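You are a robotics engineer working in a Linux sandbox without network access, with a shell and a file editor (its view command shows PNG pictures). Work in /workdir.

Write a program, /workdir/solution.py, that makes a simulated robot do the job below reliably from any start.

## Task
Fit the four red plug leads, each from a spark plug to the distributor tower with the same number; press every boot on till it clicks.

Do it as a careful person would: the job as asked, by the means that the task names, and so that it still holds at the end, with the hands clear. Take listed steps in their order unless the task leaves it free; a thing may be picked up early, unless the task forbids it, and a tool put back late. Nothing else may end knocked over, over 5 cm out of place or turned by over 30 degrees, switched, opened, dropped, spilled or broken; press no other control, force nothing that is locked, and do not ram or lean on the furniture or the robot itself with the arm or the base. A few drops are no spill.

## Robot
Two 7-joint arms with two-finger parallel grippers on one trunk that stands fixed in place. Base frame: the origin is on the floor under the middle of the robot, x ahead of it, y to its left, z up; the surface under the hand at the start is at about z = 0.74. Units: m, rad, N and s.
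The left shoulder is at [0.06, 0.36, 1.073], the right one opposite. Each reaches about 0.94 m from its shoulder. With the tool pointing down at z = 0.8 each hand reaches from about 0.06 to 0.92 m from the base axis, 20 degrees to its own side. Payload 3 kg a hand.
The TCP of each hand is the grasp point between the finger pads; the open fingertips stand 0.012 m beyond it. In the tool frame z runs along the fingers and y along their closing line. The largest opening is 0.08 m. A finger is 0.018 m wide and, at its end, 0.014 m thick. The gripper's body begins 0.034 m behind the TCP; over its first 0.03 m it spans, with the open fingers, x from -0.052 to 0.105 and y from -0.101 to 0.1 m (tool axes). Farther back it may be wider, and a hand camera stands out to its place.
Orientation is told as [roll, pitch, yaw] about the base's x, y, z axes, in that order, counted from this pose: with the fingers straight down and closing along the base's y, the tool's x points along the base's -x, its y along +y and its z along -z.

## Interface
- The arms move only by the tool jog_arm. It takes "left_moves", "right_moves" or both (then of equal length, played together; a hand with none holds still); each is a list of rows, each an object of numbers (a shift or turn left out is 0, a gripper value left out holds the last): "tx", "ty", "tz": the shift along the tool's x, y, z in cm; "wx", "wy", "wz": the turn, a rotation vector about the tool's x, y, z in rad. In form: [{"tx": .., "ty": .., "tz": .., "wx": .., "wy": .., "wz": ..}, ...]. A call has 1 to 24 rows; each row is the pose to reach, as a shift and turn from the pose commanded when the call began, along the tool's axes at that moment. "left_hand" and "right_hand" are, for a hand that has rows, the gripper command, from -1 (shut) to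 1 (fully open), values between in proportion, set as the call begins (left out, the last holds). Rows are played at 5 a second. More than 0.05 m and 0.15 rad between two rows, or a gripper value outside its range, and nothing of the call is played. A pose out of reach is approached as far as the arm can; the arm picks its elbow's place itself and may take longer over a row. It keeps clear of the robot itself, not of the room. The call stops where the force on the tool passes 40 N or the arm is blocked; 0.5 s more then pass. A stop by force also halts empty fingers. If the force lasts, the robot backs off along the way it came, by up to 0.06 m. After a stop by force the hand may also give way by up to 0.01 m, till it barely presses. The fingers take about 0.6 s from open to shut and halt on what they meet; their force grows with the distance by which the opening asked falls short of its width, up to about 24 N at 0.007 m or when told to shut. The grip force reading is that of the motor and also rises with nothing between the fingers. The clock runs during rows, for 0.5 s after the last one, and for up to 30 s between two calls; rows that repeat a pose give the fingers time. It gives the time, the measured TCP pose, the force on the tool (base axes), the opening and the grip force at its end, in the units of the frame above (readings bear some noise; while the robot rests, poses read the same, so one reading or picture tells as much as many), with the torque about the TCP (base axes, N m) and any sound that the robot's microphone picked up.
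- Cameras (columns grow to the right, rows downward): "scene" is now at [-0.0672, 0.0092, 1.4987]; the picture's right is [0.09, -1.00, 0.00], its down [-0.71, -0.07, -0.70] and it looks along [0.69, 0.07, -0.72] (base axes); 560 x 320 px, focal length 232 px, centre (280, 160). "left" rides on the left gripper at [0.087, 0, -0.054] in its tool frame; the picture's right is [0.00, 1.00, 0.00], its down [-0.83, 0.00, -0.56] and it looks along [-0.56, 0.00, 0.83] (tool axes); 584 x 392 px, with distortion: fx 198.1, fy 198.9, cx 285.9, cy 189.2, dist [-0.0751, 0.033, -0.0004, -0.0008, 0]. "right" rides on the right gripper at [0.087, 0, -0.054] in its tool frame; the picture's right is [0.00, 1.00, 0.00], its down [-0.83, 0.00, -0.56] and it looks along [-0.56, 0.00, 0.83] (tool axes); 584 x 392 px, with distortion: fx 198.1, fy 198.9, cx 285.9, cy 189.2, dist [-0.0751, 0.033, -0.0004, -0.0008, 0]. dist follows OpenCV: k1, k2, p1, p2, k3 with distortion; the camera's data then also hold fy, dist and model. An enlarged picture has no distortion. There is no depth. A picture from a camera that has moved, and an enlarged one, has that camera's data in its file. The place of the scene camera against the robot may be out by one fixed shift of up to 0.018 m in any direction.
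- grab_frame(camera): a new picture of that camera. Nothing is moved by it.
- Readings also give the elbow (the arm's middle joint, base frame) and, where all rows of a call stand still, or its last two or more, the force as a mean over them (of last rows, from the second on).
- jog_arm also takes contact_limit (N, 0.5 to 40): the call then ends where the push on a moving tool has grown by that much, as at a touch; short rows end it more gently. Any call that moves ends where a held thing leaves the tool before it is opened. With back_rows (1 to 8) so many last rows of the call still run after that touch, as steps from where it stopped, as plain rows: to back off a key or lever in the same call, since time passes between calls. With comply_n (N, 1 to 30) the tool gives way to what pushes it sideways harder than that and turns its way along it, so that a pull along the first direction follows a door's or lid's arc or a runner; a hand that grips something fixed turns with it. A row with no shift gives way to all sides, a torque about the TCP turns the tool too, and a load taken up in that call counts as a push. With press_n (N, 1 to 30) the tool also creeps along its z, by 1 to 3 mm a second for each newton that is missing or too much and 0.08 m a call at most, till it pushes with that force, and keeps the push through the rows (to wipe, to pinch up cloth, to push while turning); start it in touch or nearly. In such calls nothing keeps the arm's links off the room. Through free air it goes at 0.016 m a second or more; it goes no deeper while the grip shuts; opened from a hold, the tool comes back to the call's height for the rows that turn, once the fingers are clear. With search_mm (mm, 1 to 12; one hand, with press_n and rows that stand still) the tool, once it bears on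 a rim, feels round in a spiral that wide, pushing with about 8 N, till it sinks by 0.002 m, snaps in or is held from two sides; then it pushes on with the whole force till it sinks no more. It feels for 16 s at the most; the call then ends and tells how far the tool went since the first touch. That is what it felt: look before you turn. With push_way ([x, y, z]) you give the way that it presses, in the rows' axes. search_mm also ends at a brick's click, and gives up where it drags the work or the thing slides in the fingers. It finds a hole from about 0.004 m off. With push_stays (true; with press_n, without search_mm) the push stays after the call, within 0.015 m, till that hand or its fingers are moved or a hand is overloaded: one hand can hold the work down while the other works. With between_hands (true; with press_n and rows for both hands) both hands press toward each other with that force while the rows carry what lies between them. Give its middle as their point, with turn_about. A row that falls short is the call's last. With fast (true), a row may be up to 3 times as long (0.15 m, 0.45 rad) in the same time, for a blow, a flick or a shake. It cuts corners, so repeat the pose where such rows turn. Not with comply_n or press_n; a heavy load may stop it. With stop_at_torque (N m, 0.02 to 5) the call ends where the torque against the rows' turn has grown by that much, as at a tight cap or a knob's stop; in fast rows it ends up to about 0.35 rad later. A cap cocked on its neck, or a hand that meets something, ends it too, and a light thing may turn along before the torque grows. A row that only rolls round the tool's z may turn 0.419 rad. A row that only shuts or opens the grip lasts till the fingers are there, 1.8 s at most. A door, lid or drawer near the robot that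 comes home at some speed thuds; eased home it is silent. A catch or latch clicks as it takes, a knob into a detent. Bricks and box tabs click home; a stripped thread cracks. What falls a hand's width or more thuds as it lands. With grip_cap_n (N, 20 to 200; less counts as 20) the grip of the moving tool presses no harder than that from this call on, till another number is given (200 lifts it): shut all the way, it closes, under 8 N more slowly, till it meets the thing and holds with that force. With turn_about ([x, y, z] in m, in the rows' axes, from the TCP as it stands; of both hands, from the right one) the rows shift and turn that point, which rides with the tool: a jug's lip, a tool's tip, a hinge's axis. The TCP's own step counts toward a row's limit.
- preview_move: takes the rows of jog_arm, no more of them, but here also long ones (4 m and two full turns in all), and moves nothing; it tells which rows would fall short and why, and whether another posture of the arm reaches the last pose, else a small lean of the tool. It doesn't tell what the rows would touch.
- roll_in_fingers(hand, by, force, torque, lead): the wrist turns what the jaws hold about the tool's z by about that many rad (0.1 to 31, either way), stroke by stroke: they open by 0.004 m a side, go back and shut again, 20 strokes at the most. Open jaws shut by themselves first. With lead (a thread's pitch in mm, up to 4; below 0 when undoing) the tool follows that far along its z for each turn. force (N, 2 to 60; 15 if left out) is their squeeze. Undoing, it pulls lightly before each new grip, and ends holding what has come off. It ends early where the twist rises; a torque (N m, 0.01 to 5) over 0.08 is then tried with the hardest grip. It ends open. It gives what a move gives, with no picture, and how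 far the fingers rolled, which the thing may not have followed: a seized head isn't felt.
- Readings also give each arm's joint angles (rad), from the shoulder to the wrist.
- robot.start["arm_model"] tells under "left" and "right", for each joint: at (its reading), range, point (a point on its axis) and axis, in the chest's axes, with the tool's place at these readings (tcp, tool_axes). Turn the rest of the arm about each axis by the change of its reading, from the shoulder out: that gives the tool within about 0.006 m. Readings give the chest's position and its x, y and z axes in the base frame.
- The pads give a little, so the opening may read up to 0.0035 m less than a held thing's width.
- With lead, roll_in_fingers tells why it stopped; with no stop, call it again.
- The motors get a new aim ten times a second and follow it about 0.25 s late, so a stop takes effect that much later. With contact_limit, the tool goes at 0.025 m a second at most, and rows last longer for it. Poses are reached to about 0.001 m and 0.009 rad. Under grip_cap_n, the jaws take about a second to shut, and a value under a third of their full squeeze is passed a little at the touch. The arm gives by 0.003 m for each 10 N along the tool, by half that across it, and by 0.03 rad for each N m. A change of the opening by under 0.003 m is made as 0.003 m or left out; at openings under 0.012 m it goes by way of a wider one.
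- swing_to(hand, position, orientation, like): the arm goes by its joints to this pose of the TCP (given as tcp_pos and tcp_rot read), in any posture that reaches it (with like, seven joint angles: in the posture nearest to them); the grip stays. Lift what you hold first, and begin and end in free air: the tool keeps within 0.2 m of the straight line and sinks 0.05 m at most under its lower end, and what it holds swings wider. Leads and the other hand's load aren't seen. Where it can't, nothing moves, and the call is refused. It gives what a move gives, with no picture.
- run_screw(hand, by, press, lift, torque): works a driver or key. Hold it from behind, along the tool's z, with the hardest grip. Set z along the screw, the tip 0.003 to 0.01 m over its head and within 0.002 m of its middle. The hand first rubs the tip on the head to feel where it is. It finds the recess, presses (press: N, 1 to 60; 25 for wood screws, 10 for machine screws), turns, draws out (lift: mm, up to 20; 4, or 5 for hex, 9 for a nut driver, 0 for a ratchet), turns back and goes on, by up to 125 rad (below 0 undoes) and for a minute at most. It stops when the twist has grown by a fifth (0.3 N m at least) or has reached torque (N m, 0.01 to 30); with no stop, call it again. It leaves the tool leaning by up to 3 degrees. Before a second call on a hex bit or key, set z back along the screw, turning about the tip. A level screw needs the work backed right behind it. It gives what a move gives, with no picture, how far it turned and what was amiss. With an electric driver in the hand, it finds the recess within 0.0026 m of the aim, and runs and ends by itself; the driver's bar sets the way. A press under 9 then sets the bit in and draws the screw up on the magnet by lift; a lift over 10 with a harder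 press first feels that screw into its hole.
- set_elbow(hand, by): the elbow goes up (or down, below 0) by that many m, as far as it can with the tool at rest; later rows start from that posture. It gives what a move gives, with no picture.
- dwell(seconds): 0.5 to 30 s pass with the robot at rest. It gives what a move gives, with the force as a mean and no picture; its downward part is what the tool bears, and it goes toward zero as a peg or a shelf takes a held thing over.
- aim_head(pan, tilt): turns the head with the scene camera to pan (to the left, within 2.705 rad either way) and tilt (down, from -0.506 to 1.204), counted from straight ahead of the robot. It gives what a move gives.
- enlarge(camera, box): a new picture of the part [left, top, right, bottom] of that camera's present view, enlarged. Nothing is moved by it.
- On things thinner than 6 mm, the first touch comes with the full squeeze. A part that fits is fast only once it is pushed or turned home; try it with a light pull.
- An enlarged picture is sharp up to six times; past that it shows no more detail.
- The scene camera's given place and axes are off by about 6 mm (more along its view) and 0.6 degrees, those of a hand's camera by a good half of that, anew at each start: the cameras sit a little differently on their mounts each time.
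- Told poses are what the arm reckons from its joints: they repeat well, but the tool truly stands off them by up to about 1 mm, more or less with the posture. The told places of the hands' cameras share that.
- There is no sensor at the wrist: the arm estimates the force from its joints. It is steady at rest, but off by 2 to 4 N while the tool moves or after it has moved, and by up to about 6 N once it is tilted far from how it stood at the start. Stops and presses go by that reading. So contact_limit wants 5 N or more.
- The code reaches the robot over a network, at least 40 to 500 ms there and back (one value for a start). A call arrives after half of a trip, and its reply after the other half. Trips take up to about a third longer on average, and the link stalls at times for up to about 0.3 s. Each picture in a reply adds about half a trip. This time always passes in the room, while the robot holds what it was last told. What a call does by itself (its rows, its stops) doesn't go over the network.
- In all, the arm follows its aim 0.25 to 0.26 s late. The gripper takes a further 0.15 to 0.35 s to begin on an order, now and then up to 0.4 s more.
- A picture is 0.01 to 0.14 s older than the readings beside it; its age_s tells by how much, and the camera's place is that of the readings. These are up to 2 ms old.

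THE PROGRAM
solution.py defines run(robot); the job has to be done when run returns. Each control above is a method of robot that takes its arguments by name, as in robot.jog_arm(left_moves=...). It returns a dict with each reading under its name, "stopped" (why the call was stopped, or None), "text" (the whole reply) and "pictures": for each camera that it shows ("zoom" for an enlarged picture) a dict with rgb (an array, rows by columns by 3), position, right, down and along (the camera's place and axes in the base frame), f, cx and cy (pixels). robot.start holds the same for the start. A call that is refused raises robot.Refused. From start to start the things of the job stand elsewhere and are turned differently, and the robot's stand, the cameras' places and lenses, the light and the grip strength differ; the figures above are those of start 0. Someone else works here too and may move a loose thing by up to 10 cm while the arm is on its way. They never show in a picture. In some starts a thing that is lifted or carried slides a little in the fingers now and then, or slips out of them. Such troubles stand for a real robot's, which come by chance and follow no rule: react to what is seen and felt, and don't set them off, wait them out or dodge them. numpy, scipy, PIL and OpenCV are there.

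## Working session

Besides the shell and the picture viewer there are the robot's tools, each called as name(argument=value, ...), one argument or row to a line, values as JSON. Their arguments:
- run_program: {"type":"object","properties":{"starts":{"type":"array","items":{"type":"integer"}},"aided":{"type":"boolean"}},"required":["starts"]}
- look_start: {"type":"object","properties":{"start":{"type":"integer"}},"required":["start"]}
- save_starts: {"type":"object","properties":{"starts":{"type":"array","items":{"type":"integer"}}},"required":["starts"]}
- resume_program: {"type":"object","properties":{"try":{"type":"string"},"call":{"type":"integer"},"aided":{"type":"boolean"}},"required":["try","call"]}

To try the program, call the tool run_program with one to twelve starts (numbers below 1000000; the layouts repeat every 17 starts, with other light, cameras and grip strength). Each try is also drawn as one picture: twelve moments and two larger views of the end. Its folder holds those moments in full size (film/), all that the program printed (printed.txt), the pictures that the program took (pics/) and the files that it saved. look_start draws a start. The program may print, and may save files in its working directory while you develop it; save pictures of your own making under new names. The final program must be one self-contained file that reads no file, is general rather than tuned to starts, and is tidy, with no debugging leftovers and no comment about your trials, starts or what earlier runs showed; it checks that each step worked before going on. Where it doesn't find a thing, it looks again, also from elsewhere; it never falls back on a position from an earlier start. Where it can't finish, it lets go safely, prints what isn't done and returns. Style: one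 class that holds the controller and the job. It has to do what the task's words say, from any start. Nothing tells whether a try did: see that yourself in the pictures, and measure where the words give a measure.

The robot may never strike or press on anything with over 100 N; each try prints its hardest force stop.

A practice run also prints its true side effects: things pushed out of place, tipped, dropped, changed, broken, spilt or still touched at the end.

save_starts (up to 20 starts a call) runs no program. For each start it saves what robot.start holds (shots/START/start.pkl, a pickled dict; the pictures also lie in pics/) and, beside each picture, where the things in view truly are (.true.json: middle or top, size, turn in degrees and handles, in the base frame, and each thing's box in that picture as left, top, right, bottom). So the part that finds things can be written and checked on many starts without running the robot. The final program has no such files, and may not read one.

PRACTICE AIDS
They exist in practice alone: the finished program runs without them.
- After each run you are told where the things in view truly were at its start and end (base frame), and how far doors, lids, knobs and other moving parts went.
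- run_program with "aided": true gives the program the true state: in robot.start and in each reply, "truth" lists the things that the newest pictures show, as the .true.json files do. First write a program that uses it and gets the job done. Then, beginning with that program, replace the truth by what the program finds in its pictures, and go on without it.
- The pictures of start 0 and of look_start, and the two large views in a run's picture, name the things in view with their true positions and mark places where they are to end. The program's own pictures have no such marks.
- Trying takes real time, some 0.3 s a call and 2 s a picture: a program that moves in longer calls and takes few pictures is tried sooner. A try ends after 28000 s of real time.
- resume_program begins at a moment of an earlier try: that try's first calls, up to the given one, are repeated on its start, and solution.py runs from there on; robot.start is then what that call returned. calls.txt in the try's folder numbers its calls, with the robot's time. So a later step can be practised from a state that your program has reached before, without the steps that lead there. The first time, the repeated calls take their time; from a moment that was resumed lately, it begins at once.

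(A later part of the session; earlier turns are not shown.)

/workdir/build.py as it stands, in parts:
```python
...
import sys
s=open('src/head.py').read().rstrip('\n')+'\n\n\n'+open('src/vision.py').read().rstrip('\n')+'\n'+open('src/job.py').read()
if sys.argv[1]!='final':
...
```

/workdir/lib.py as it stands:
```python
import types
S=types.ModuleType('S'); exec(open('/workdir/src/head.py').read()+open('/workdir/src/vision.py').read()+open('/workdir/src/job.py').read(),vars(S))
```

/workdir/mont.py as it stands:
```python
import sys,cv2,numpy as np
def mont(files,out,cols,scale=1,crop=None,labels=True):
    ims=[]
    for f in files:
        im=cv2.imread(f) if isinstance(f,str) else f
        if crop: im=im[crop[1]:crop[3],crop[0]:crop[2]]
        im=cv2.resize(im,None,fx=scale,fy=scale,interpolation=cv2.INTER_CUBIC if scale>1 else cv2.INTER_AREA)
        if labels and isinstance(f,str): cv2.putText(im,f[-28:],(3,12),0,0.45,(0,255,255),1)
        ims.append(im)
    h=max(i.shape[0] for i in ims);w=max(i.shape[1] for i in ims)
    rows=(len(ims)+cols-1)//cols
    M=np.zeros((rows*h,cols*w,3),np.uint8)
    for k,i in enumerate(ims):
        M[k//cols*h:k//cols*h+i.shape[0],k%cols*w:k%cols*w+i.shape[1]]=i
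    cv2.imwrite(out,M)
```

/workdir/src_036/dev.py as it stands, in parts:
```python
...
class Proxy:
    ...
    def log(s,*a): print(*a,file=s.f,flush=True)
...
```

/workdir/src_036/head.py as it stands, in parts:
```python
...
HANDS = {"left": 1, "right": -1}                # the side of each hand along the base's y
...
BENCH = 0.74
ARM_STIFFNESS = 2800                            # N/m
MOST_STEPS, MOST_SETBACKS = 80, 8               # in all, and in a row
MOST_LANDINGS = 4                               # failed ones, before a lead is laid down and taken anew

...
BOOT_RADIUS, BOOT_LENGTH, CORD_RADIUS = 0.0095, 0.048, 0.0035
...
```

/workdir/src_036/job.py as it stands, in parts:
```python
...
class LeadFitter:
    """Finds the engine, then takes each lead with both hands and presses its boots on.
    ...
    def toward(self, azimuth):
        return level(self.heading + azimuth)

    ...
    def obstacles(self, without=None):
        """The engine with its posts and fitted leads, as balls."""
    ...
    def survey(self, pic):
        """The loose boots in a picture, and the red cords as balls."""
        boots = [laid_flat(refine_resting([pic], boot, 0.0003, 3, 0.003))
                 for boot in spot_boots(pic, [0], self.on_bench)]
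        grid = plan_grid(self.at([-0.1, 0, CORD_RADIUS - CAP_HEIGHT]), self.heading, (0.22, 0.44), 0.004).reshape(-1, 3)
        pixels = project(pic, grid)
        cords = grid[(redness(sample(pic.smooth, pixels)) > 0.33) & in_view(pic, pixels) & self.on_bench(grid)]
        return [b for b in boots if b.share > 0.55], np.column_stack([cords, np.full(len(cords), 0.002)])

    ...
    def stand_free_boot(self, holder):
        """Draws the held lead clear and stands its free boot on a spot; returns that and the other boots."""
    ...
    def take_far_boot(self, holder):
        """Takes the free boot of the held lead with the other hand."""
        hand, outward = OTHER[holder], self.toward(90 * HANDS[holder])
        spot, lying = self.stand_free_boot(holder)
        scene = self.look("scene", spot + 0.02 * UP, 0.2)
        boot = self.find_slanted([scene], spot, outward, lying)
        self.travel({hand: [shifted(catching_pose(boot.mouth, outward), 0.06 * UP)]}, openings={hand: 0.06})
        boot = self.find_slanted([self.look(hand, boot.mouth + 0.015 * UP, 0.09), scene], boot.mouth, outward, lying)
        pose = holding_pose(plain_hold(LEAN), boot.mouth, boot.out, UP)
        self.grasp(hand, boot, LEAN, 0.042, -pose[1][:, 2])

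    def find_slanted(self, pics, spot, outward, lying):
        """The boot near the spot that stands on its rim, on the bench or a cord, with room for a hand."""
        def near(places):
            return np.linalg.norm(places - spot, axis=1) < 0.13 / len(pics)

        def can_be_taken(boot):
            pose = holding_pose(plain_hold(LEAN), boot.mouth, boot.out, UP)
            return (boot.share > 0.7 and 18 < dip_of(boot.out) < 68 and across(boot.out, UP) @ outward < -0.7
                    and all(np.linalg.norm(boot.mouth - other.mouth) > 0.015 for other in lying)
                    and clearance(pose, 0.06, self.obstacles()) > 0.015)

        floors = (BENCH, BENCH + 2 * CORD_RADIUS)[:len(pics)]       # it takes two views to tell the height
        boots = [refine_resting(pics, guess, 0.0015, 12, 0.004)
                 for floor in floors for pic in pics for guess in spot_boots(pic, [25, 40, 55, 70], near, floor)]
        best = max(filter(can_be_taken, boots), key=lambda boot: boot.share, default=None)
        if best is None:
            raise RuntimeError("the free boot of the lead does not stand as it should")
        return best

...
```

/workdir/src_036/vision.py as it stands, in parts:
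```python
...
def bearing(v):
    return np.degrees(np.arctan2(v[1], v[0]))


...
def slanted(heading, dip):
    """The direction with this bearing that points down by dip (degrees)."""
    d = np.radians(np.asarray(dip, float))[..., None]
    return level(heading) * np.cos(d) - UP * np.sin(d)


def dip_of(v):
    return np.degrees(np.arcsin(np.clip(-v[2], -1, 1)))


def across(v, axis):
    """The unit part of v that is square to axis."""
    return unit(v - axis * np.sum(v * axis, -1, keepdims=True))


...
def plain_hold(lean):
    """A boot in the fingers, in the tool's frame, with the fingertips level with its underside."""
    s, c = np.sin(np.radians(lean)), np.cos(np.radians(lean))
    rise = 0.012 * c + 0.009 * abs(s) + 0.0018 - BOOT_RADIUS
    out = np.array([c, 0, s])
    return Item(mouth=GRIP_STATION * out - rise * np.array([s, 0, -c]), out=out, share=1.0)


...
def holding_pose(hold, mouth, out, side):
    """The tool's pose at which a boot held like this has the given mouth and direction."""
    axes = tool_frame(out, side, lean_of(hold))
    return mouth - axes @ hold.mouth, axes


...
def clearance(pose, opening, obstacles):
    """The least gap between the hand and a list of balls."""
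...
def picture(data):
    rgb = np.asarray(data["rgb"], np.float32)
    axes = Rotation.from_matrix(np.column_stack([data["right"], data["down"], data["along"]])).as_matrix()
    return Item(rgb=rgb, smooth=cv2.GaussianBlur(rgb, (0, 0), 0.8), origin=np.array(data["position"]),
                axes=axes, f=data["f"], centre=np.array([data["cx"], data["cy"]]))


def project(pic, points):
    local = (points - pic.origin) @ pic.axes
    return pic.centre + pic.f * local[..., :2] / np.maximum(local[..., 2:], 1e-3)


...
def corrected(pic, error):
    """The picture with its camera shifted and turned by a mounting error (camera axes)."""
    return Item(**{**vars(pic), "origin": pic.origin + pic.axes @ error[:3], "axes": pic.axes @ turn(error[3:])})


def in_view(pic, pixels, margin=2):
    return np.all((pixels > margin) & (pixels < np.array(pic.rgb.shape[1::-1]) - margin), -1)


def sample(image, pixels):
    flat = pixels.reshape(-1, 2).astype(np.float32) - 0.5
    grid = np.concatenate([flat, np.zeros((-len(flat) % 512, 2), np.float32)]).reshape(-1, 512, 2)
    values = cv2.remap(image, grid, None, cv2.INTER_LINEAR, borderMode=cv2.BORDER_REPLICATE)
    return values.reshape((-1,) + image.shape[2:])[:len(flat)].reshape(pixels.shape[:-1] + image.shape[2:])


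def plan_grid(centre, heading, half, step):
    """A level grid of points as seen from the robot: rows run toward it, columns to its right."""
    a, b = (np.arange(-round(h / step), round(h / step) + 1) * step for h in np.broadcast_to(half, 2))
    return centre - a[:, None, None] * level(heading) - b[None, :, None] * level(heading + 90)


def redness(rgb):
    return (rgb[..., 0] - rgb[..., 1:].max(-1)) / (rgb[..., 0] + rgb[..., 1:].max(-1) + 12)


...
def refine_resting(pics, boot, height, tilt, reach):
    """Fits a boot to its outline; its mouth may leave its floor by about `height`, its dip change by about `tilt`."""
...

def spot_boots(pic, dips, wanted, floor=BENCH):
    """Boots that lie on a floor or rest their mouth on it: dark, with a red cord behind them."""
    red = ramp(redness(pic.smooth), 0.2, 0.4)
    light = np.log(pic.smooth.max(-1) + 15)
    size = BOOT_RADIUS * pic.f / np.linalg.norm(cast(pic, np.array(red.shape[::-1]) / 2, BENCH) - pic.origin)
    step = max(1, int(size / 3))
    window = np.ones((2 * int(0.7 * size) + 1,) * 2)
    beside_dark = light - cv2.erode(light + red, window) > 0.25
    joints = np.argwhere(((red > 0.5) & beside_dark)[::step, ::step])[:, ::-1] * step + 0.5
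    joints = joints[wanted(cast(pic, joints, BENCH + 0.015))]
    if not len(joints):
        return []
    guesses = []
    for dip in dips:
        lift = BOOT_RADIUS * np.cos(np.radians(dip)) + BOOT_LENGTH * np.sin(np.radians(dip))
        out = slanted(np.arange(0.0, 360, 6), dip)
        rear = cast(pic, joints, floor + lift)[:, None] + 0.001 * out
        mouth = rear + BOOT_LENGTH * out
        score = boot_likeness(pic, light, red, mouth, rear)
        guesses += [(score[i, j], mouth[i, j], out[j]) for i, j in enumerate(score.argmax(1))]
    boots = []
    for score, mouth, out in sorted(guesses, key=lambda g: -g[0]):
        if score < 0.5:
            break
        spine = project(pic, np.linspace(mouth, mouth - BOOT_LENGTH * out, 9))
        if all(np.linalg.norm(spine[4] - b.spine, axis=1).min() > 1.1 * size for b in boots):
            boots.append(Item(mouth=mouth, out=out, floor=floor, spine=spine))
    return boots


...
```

```bash
cd /workdir && cat > t_gross.py <<'EOF'
import sys,glob,re,pickle,json,collections
from lib import *
import numpy as np
from PIL import Image
def load(f):
    d=json.load(open(f[:-4]+'.json')); d['rgb']=np.array(Image.open(f).convert('RGB')); return S.picture(d)
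T=collections.defaultdict(lambda:[0,0,0])
for run in sys.argv[1:]:
  for d in sorted(glob.glob('runs/'+run+'*')):
    z=sorted(glob.glob(d+'/pics/*_zoom.png')); L=open(d+'/log.txt').read().split('\n')
    k=-1;cams=[];spot=None
    for l in L:
        if ' enlarge ' in l: k+=1; cams.append(re.search(r"camera': '(\w+)",l).group(1))
        if '== advance' in l: st=pickle.load(open(d+'/state%03d.pkl'%int(l.split()[-1]),'rb')); spot=None
        if '## choose_landing' in l: spot=np.array([float(v) for v in re.search(r'-> \[([^]]*)\]',l).group(1).split()])
        if 'find_slanted' in l and spot is not None and cams[k]=='scene':
            pic=S.corrected(load(z[k]),st['errors']['scene'])
            # red beyond the bench's front edge -> gross
            D=st['centre']; g=S.plan_grid(np.array([D[0]-0.262,spot[1],0.745]),0,(0.006,0.2),0.001); px=S.project(pic,g)
            red=((S.redness(S.sample(pic.smooth,px))>0.33)&S.in_view(pic,px)).sum()
            g2=S.plan_grid(np.array([spot[0]-0.085,spot[1],0.745]),0,(0.006,0.15),0.001); px=S.project(pic,g2)
            red=max(red,((S.redness(S.sample(pic.smooth,px))>0.33)&S.in_view(pic,px)).sum()*(spot[0]>D[0]-0.16))
            gross='!!' in l and red>15
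            for key in ((round(D[0],2),round(spot[0]-D[0],2)),(round(D[0],2),'any'),('y',round(abs(spot[1]-D[1]),2))):
                T[key][0]+=1;T[key][1]+='!!' in l;T[key][2]+=gross
            spot=None
for k in sorted(T,key=str): print(k,T[k])
EOF
python3 t_gross.py 029 030 035 036 037
```

```text
('y', np.float64(0.02)) [2, 1, np.int64(0)]
('y', np.float64(0.04)) [7, 2, np.int64(1)]
('y', np.float64(0.06)) [8, 2, np.int64(1)]
('y', np.float64(0.08)) [15, 3, np.int64(0)]
('y', np.float64(0.1)) [12, 2, np.int64(1)]
('y', np.float64(0.12)) [15, 5, np.int64(3)]
('y', np.float64(0.14)) [37, 3, np.int64(2)]
('y', np.float64(0.16)) [5, 4, np.int64(1)]
('y', np.float64(0.18)) [175, 25, np.int64(13)]
('y', np.float64(0.2)) [10, 3, np.int64(1)]
(np.float64(0.66), 'any') [124, 9, np.int64(7)]
(np.float64(0.66), np.float64(-0.11)) [1, 0, 0]
(np.float64(0.66), np.float64(-0.14)) [76, 7, np.int64(5)]
(np.float64(0.66), np.float64(-0.15)) [3, 0, 0]
(np.float64(0.66), np.float64(-0.16)) [5, 0, 0]
(np.float64(0.66), np.float64(-0.17)) [15, 1, np.int64(1)]
(np.float64(0.66), np.float64(-0.18)) [5, 0, 0]
(np.float64(0.66), np.float64(-0.19)) [19, 1, np.int64(1)]
(np.float64(0.71), 'any') [162, 41, np.int64(16)]
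(np.float64(0.71), np.float64(-0.1)) [2, 2, np.int64(0)]
(np.float64(0.71), np.float64(-0.12)) [1, 1, np.int64(0)]
(np.float64(0.71), np.float64(-0.13)) [1, 1, np.int64(1)]
(np.float64(0.71), np.float64(-0.14)) [81, 14, np.int64(7)]
(np.float64(0.71), np.float64(-0.15)) [1, 1, np.int64(0)]
(np.float64(0.71), np.float64(-0.16)) [18, 6, np.int64(2)]
(np.float64(0.71), np.float64(-0.17)) [11, 3, np.int64(1)]
(np.float64(0.71), np.float64(-0.18)) [6, 0, 0]
(np.float64(0.71), np.float64(-0.19)) [41, 13, np.int64(5)]
```

```bash
cd /workdir && python3 - <<'EOF'
import re
p='src/vision.py'; s=open(p).read()
s=s.replace('def spot_boots(pic, dips, wanted, floor=BENCH):','def spot_boots(pic, headings, dips, wanted, floor=BENCH):')
s=s.replace('out = slanted(np.arange(0.0, 360, 6), dip)','out = slanted(headings, dip)')
open(p,'w').write(s)
p='src/job.py'; s=open(p).read()
s=s.replace('for boot in spot_boots(pic, [0], self.on_bench)]','for boot in spot_boots(pic, np.arange(0.0, 360, 6), [0], self.on_bench)]')
old=s[s.index('        floors = (BENCH, BENCH + 2'):s.index('        best = max(filter(can_be_taken')]
new='''        floors = (BENCH, BENCH + 2 * CORD_RADIUS)[:len(pics)]       # it takes two views to tell the height
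        headings = bearing(-outward) + np.arange(-18, 19, 6)        # turned more, it looks like one that lies flat
        boots = [refine_resting(pics, guess, 0.0015, 12, 0.004) for floor, pic in product(floors, pics)
                 for guess in spot_boots(pic, headings, range(25, 71, 9), near, floor)]
'''
s=s.replace(old,new)
open(p,'w').write(s)
EOF
cat > t_slant.py <<'EOF'
import sys,glob,re,pickle,json,collections
from lib import *
import numpy as np
from PIL import Image
from multiprocessing import Pool
np.set_printoptions(precision=3,suppress=True)
def load(f):
    d=json.load(open(f[:-4]+'.json')); d['rgb']=np.array(Image.open(f).convert('RGB')); return S.picture(d)
def arr(s): return np.array([float(v) for v in s.split()])
def one(d):
    out=[]
    z=sorted(glob.glob(d+'/pics/*_zoom.png')); L=open(d+'/log.txt').read().split('\n')
    k=-1;cams=[]
    for l in L:
        if ' enlarge ' in l: k+=1; cams.append(re.search(r"camera': '(\w+)",l).group(1))
        if '== advance' in l: st=pickle.load(open(d+'/state%03d.pkl'%int(l.split()[-1]),'rb'))
        if '## choose_landing' in l:
            spot=arr(re.search(r'-> \[([^]]*)\]',l).group(1)); ks=k
        if 'find_slanted' in l:
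            job=S.LeadFitter.__new__(S.LeadFitter); vars(job).update(st)
            if len(job.holds)!=1: continue
            holder,=job.holds; outward=job.toward(90*S.HANDS[holder])
            pics=[S.corrected(load(z[k]),job.errors[cams[k]])]; c=spot
            if cams[k]!='scene': pics.append(S.corrected(load(z[k-1]),job.errors['scene'])); c=prev
            else: lying,_=job.survey(S.corrected(load(z[ks]),job.errors['scene']))
            old=None if '!!' in l else arr(re.search(r'mouth=\[([^]]*)\]',l).group(1)); prev=old
            try: b=job.find_slanted(pics,c,outward,lying)
            except RuntimeError: b=None
            kind=('scene' if len(pics)==1 else 'hand', old is not None, b is not None)
            far=old is not None and b is not None and np.linalg.norm(old-b.mouth)>(0.005 if len(pics)==1 else 0.001)
            out.append((kind+(bool(far),),f"{z[k][5:]} {kind} "+('' if b is None else f"{b.mouth-spot} dip {S.dip_of(b.out):.0f} al {S.across(b.out,S.UP)@outward:.2f} sh {b.share:.2f}")+(f' old {old-spot}' if old is not None else '') if far or kind[1]!=kind[2] else None))
    return out
if __name__=='__main__':
    ds=[d for r in sys.argv[1:] for d in sorted(glob.glob('runs/'+r+'*'))]
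    R=[x for o in Pool().map(one,ds) for x in o]
    print(collections.Counter(k for k,_ in R))
    for _,t in R:
        if t: print(t)
EOF
nproc; time python3 t_slant.py 029 030 035 036 037
```

```text
2
Counter({('hand', True, True, False): 228, ('scene', True, True, False): 222, ('scene', False, False, False): 37, ('scene', False, True, False): 12, ('scene', True, True, True): 9, ('hand', False, False, False): 6, ('scene', True, False, False): 3})
029_start107/pics/186_zoom.png ('scene', False, True) [-0.108 -0.014  0.007] dip 44 al -0.85 sh 1.00
029_start113/pics/116_zoom.png ('scene', True, True) [-0.04   0.006  0.006] dip 43 al -0.99 sh 1.00 old [-0.045  0.009  0.008]
029_start113/pics/232_zoom.png ('scene', True, True) [-0.003  0.008  0.006] dip 44 al -1.00 sh 1.00 old [-0.009  0.013  0.007]
029_start114/pics/090_zoom.png ('scene', False, True) [-0.025 -0.002  0.004] dip 49 al -0.95 sh 1.00
030_start115/pics/162_zoom.png ('scene', False, True) [-0.015  0.007  0.007] dip 44 al -0.99 sh 1.00
030_start115/pics/169_zoom.png ('scene', True, True) [-0.014  0.007  0.006] dip 46 al -0.98 sh 1.00 old [-0.022  0.011  0.009]
030_start118/pics/114_zoom.png ('scene', False, True) [-0.07  -0.002  0.005] dip 46 al -0.95 sh 1.00
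030_start118/pics/172_zoom.png ('scene', True, True) [-0.061 -0.003  0.006] dip 43 al -0.96 sh 1.00 old [ 0.08  -0.017  0.008]
035_start123/pics/106_zoom.png ('scene', True, False)  old [ 0.088 -0.08   0.007]
035_start123/pics/250_zoom.png ('scene', True, True) [-0.004  0.003  0.005] dip 44 al -1.00 sh 1.00 old [-0.011  0.008  0.008]
035_start124/pics/145_zoom.png ('scene', False, True) [-0.059  0.001  0.006] dip 43 al -0.96 sh 1.00
035_start124/pics/152_zoom.png ('scene', False, True) [-0.007  0.003  0.006] dip 47 al -0.99 sh 1.00
035_start127/pics/143_zoom.png ('scene', True, False)  old [ 0.107 -0.018  0.006]
035_start129/pics/225_zoom.png ('scene', False, True) [-0.087 -0.014  0.006] dip 42 al -0.90 sh 1.00
035_start130/pics/097_zoom.png ('scene', True, True) [0.007 0.007 0.006] dip 43 al -1.00 sh 1.00 old [0.001 0.013 0.008]
035_start130/pics/167_zoom.png ('scene', True, True) [-0.002 -0.01   0.005] dip 54 al -1.00 sh 1.00 old [-0.014 -0.004  0.009]
037_start154/pics/034_zoom.png ('scene', True, True) [0.    0.006 0.006] dip 45 al -1.00 sh 1.00 old [-0.006  0.011  0.008]
037_start155/pics/048_zoom.png ('scene', False, True) [ 0.    -0.001  0.005] dip 49 al -0.97 sh 0.99
037_start155/pics/056_zoom.png ('scene', False, True) [0.011 0.005 0.005] dip 47 al -1.00 sh 1.00
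037_start155/pics/221_zoom.png ('scene', False, True) [-0.039 -0.001  0.006] dip 44 al -0.99 sh 1.00
037_start158/pics/035_zoom.png ('scene', False, True) [-0.065 -0.002  0.005] dip 45 al -0.96 sh 1.00
037_start158/pics/222_zoom.png ('scene', False, True) [-0.049 -0.004  0.006] dip 45 al -0.97 sh 1.00
037_start160/pics/035_zoom.png ('scene', True, False)  old [-0.001 -0.015  0.008]
037_start161/pics/035_zoom.png ('scene', True, True) [-0.003  0.007  0.006] dip 45 al -1.00 sh 1.00 old [-0.009  0.012  0.008]
real	3m17.790s
user	6m24.478s
sys	0m3.583s
```

```bash
cd /workdir && sed -i "s/if far or kind\[1\]!=kind\[2\] else None))/if far or kind[1]!=kind[2] or not kind[2] else None))/" t_slant.py && cat > t_rej2.py <<'EOF'
import sys,glob,re,pickle
from lib import *
from t_slant import load,arr
from mont import mont
import numpy as np
fs=[]
for run in sys.argv[1:]:
  for d in sorted(glob.glob('runs/'+run+'*')):
    z=sorted(glob.glob(d+'/pics/*_zoom.png')); L=open(d+'/log.txt').read().split('\n')
    k=-1;cams=[]
    for l in L:
        if ' enlarge ' in l: k+=1; cams.append(re.search(r"camera': '(\w+)",l).group(1))
        if '== advance' in l: st=pickle.load(open(d+'/state%03d.pkl'%int(l.split()[-1]),'rb'))
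        if '## choose_landing' in l: spot=arr(re.search(r'-> \[([^]]*)\]',l).group(1))
        if 'find_slanted' in l and cams[k]=='scene' and ('!!' in l or any(t in z[k] for t in ('160/pics/035','123/pics/106','127/pics/143'))):
            job=S.LeadFitter.__new__(S.LeadFitter); vars(job).update(st)
            holder,=job.holds; outward=job.toward(90*S.HANDS[holder])
            pic=S.corrected(load(z[k]),job.errors['scene'])
            try: job.find_slanted([pic],spot,outward,[]); continue
            except RuntimeError: pass
            near=lambda p: np.linalg.norm(p-spot,axis=1)<0.13
            B=[S.refine_resting([pic],g,0.0015,12,0.004) for g in S.spot_boots(pic,S.bearing(-outward)+np.arange(-18,19,6),range(25,71,9),near)]
            B=[b for b in B if np.abs(b.mouth-spot)[1]<0.04]
            if B or '!!' not in l: fs.append(z[k]); print(z[k][5:])
            for b in B: print('    ',b.mouth-spot,'share %.2f dip %.0f align %.2f clear %.3f'%(b.share,S.dip_of(b.out),S.across(b.out,S.UP)@outward,S.clearance(S.holding_pose(S.plain_hold(45),b.mouth,b.out,S.UP),0.06,job.obstacles())))
mont(fs,'v/a.png',4,0.6)
EOF
python3 t_rej2.py 029 030 035 036 037
```

```text
029_start113/pics/034_zoom.png
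     [0.016 0.006 0.005] share 0.99 dip 54 align -0.93 clear -0.016
     [0.095 0.035 0.009] share 0.23 dip 20 align -0.95 clear -0.036
029_start113/pics/110_zoom.png
     [0.121 0.013 0.01 ] share 1.00 dip 13 align -0.97 clear 0.000Traceback (most recent call last):
  File "/workdir/t_rej2.py", line 17, in <module>
    holder,=job.holds; outward=job.toward(90*S.HANDS[holder])
    ^^^^^^^
ValueError: too many values to unpack (expected 1)
```

View /workdir/v/a.png

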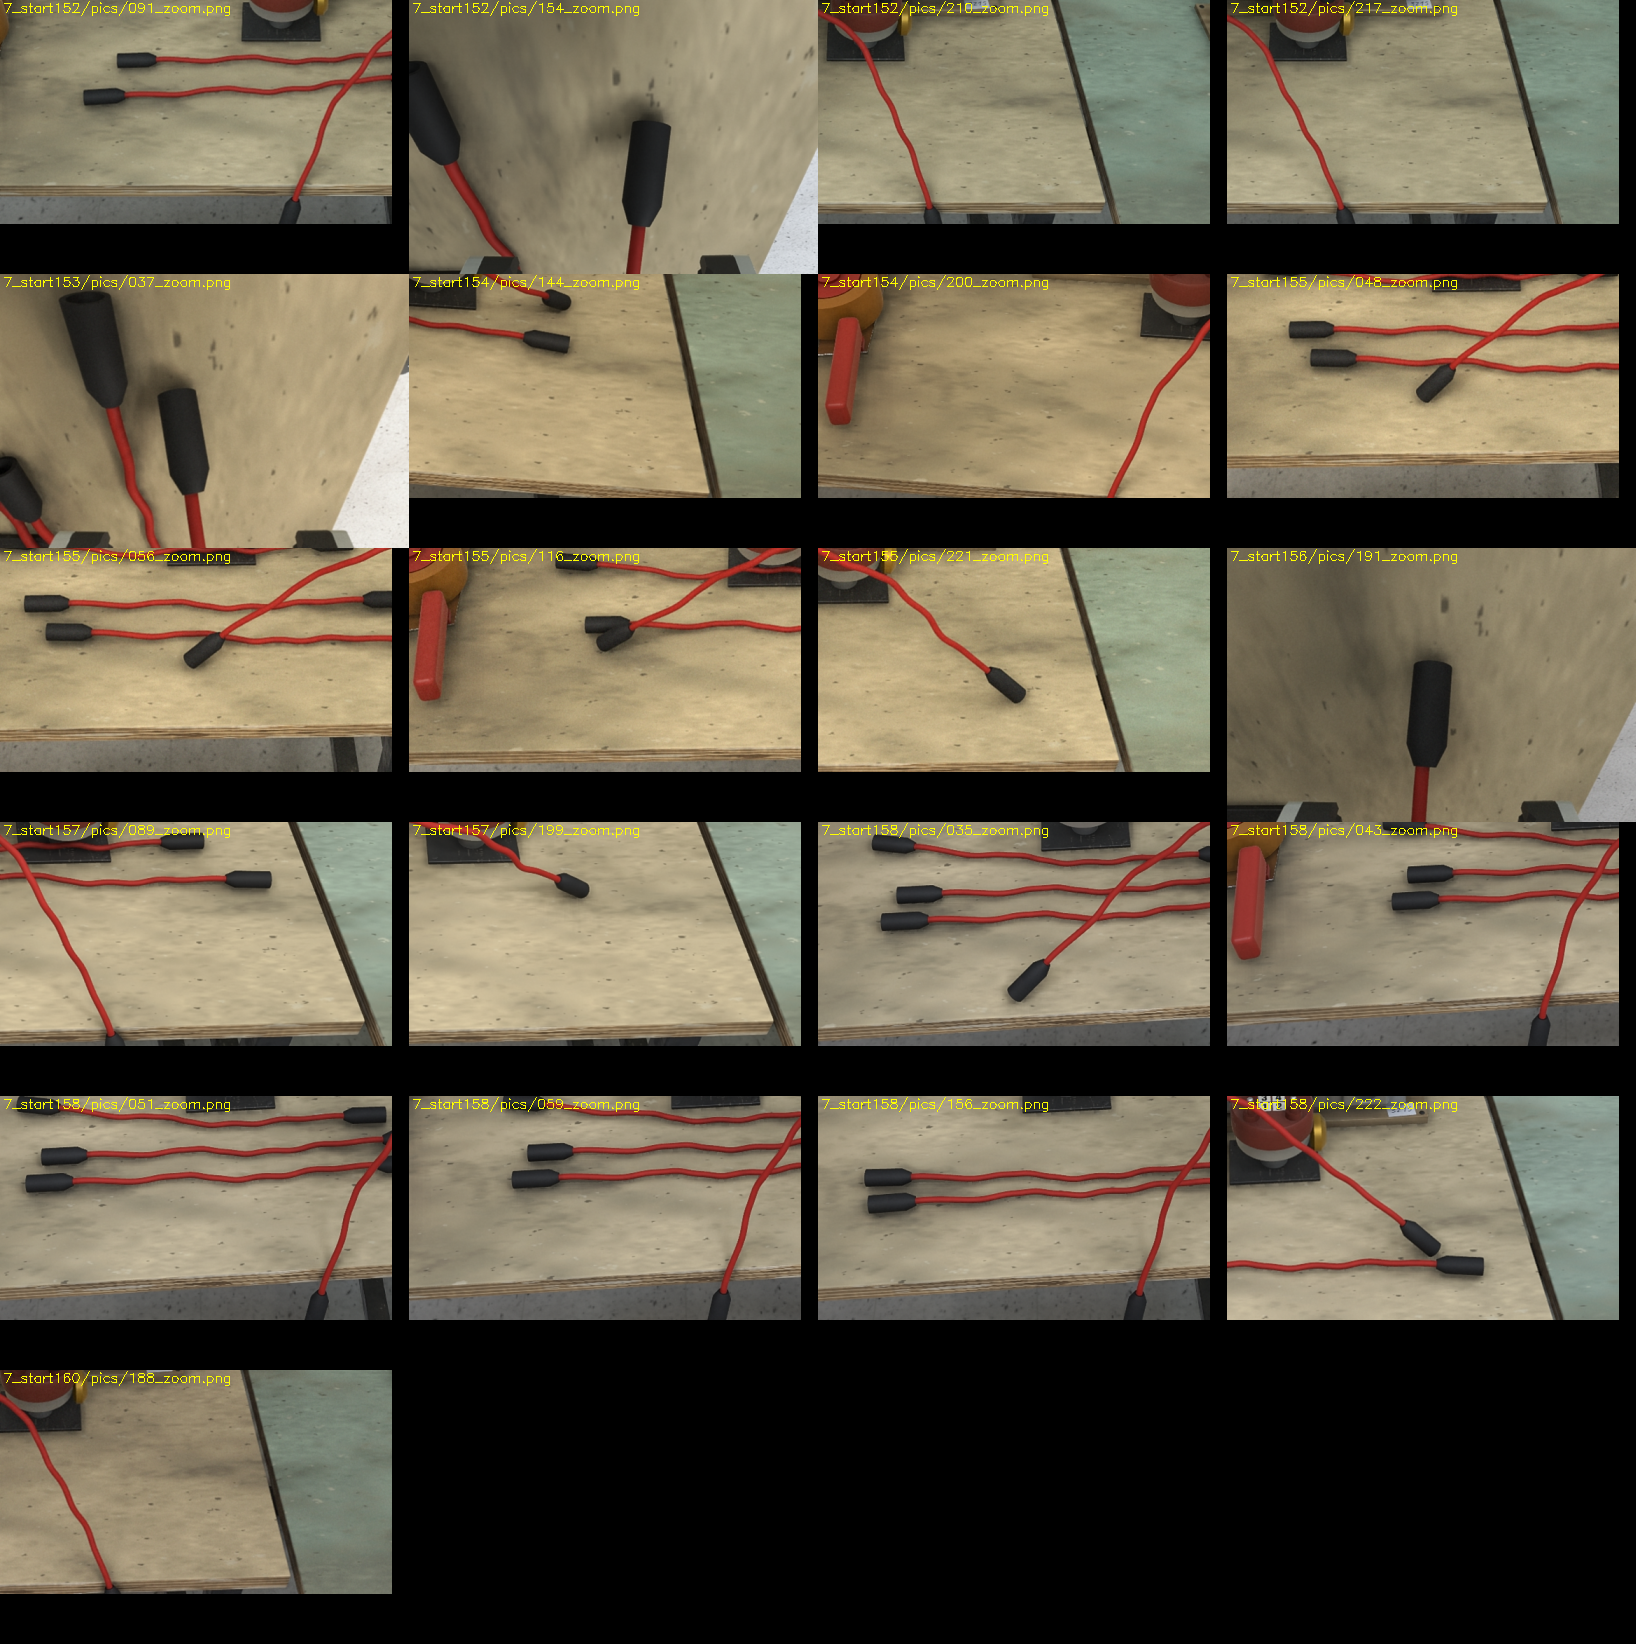

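```bash
cd /workdir && sed -i 's/            holder,=job.holds; outward/            if len(job.holds)!=1: continue\n            holder,=job.holds; outward/' t_rej2.py && python3 t_rej2.py 035 036 037
```

```text
035_start121/pics/090_zoom.png
     [0.06  0.025 0.01 ] share 1.00 dip 10 align -0.99 clear 0.046
035_start123/pics/106_zoom.png
035_start126/pics/152_zoom.png
     [0.077 0.028 0.008] share 0.93 dip 18 align -0.98 clear -0.000
035_start127/pics/143_zoom.png
     [ 0.106 -0.017  0.007] share 0.76 dip 37 align -0.92 clear 0.013
035_start130/pics/089_zoom.png
     [0.12  0.014 0.01 ] share 1.00 dip 13 align -0.97 clear 0.000
035_start132/pics/093_zoom.png
     [ 0.086 -0.003  0.01 ] share 1.00 dip 8 align -0.99 clear -0.006
036_start149/pics/088_zoom.png
     [0.083 0.004 0.006] share 0.15 dip 46 align -0.96 clear 0.029
     [ 0.084 -0.003  0.01 ] share 0.79 dip 10 align -0.99 clear -0.001
037_start154/pics/144_zoom.png
     [0.064 0.034 0.009] share 0.96 dip 17 align -0.99 clear 0.002
037_start155/pics/116_zoom.png
     [0.033 0.006 0.008] share 0.56 dip 38 align -1.00 clear 0.089
037_start157/pics/199_zoom.png
     [0.076 0.008 0.006] share 1.00 dip 43 align -0.91 clear -0.013
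037_start158/pics/043_zoom.png
     [0.091 0.026 0.009] share 1.00 dip 10 align -0.99 clear 0.043
     [0.054 0.038 0.009] share 1.00 dip 8 align -0.99 clear 0.069
037_start160/pics/035_zoom.png
     [-0.001 -0.014  0.009] share 0.81 dip 13 align -0.88 clear 0.018
```

```bash
cd /workdir && python3 - <<'EOF'
p='src/job.py'; s=open(p).read()
s=s.replace('''        spot, lying = self.stand_free_boot(holder)
        scene =''','''        spot, lying = self.stand_free_boot(holder)
        self.now = self.robot.dwell(seconds=1.5)    # for the boot to settle
        scene =''')
open(p,'w').write(s)
p='src/head.py'; s=open(p).read()
s=s.replace('MOST_STEPS, MOST_SETBACKS = 80, 8 ','MOST_STEPS, MOST_SETBACKS = 80, 9 ').replace('MOST_LANDINGS = 4 ','MOST_LANDINGS = 5 ')
open(p,'w').write(s)
EOF
python3 build.py dev; ./lg.sh 037_start158 'fingers did not get' 12 1 200 | head -20;  ./lg.sh 042_start158 'fingers did not get' 10 1 200 | head -14
```

```text
  ## press_on [left 5 190] -> True depth -0.2 cpu 0.5
164 L 332.5 2 [0.7259, -0.0442, 0.8634] [-0.002, -0.778, 0.18] F [0.1, 0.4, 0.5] w 0.027 q [-0.2, 1.4, 1.2, 1.5, -2.1, 1.3, 1.7]  
165 L 333.9 3 [0.6986, -0.0491, 0.8891] [-0.004, -0.778, 0.182] F [0.7, 0.8, 0.5] w 0.027 q [-0.2, 1.3, 1.3, 1.6, -2.1, 1.3, 1.7]  
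166 L 335.1 2 [0.6301, -0.0608, 0.9098] [-0.004, -0.78, 0.181] F [0.8, 0.7, -0.5] w 0.027 q [-0.3, 1.2, 1.3, 1.8, -2.1, 1.4, 1.8]  
167 L 339.1 15 [0.6508, 0.2992, 0.9833] [-0.007, -0.089, -1.395] F [-0.8, 0.6, 0.9] w 0.027 q [-1.1, 1.3, 1.7, 1.9, -1.2, 1.5, -0.6]  
  ## fit_lead [3 5] -> None  cpu 1.8
== advance [2, 4, 3, 5] [] at call 167
  ## choose_grasp [] -> {boot={mouth=[0.5463 0.1904 0.7495] out=[-0.0359  0.9994  0.    ] floor=0.7400 share=1.0000} hand=left lean=45 skew=0 opening=0.0270 worth=-0.0042}  cpu 0.6
169 L 343.4 10 [0.5479, 0.1654, 0.8048] [0.0, 0.787, -1.527] F [0.8, -0.2, 0.7] w 0.0599 q [-0.4, 1.2, 1.2, 1.9, -1.4, 1.9, -0.2]  
171 L 345.1 2 [0.5467, 0.166, 0.7815] [0.003, 0.789, -1.536] F [-0.2, 0.8, 1.1] w 0.027 q [-0.4, 1.2, 1.1, 1.8, -1.4, 1.8, -0.2]  
172 L 346.7 7 [0.5462, 0.1663, 0.7708] [0.005, 0.789, -1.534] F [-1.2, 0.5, 3.2] w 0.027 q [-0.4, 1.2, 1.1, 1.8, -1.5, 1.8, -0.2] stopped in row 4 (left hand): CONTACT
173 L 347.6 1 [0.5452, 0.1664, 0.8062] [0.002, 0.778, -1.546] F [-0.1, 0.2, -0.3] w 0.027 q [-0.4, 1.2, 1.2, 1.9, -1.4, 1.9, -0.2]  
  !! take_boot RuntimeError('the fingers did not get the boot')
== advance [2, 4, 3, 5] [] at call 173
104 L 185.5 2 [0.698, -0.0488, 0.8903] [-0.005, -0.813, 0.176] F [-0.2, 0.8, -0.1] w 0.027 q [-0.3, 1.4, 1.3, 1.7, -2.2, 1.4, 1.7]  
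105 L 186.9 2 [0.6294, -0.0614, 0.911] [-0.005, -0.813, 0.176] F [0.9, -0.5, 0.6] w 0.027 q [-0.3, 1.3, 1.4, 1.9, -2.2, 1.5, 1.8]  
106 L 190.9 16 [0.6511, 0.2997, 0.9842] [0.003, -0.089, -1.398] F [-1.8, -0.3, 0.9] w 0.027 q [-1.1, 1.4, 1.7, 1.9, -1.3, 1.5, -0.6]  
  ## fit_lead [3 5] -> None  cpu 1.4
== advance [2, 4, 3, 5] [] at call 106
  ## choose_grasp [] -> {boot={mouth=[ 0.576  -0.2239  0.7495] out=[-0.0145 -0.9999  0.    ] floor=0.7400 share=1.0000} hand=right lean=45 skew=0 opening=0.0270 worth=-0.0003}  cpu 0.4
108 R 194.8 10 [0.5754, -0.1991, 0.8069] [0.003, 0.784, 1.562] F [-0.3, 0.2, 0.1] w 0.0599 q [-0.3, 0.9, 0.9, 1.9, -1.2, 1.6, -0.3]  
110 R 197.0 2 [0.5743, -0.1973, 0.7814] [0.002, 0.78, 1.571] F [0.7, 0.7, -0.2] w 0.0266 q [-0.2, 0.9, 0.8, 1.9, -1.3, 1.6, -0.3]  
111 R 198.9 7 [0.5744, -0.1977, 0.7656] [0.004, 0.789, 1.58] F [-0.4, 1.8, 0.4] w 0.0266 q [-0.2, 1.0, 0.8, 1.8, -1.3, 1.5, -0.3] stopped in row 5 (right hand): CONTACT
112 R 200.1 2 [0.575, -0.1979, 0.8063] [-0.007, 0.791, 1.564] F [-1.0, -1.3, -0.6] w 0.0266 q [-0.2, 0.9, 0.9, 1.9, -1.2, 1.6, -0.3]  
  !! take_boot RuntimeError('the fingers did not get the boot')
== advance [2, 4, 3, 5] [] at call 112
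```

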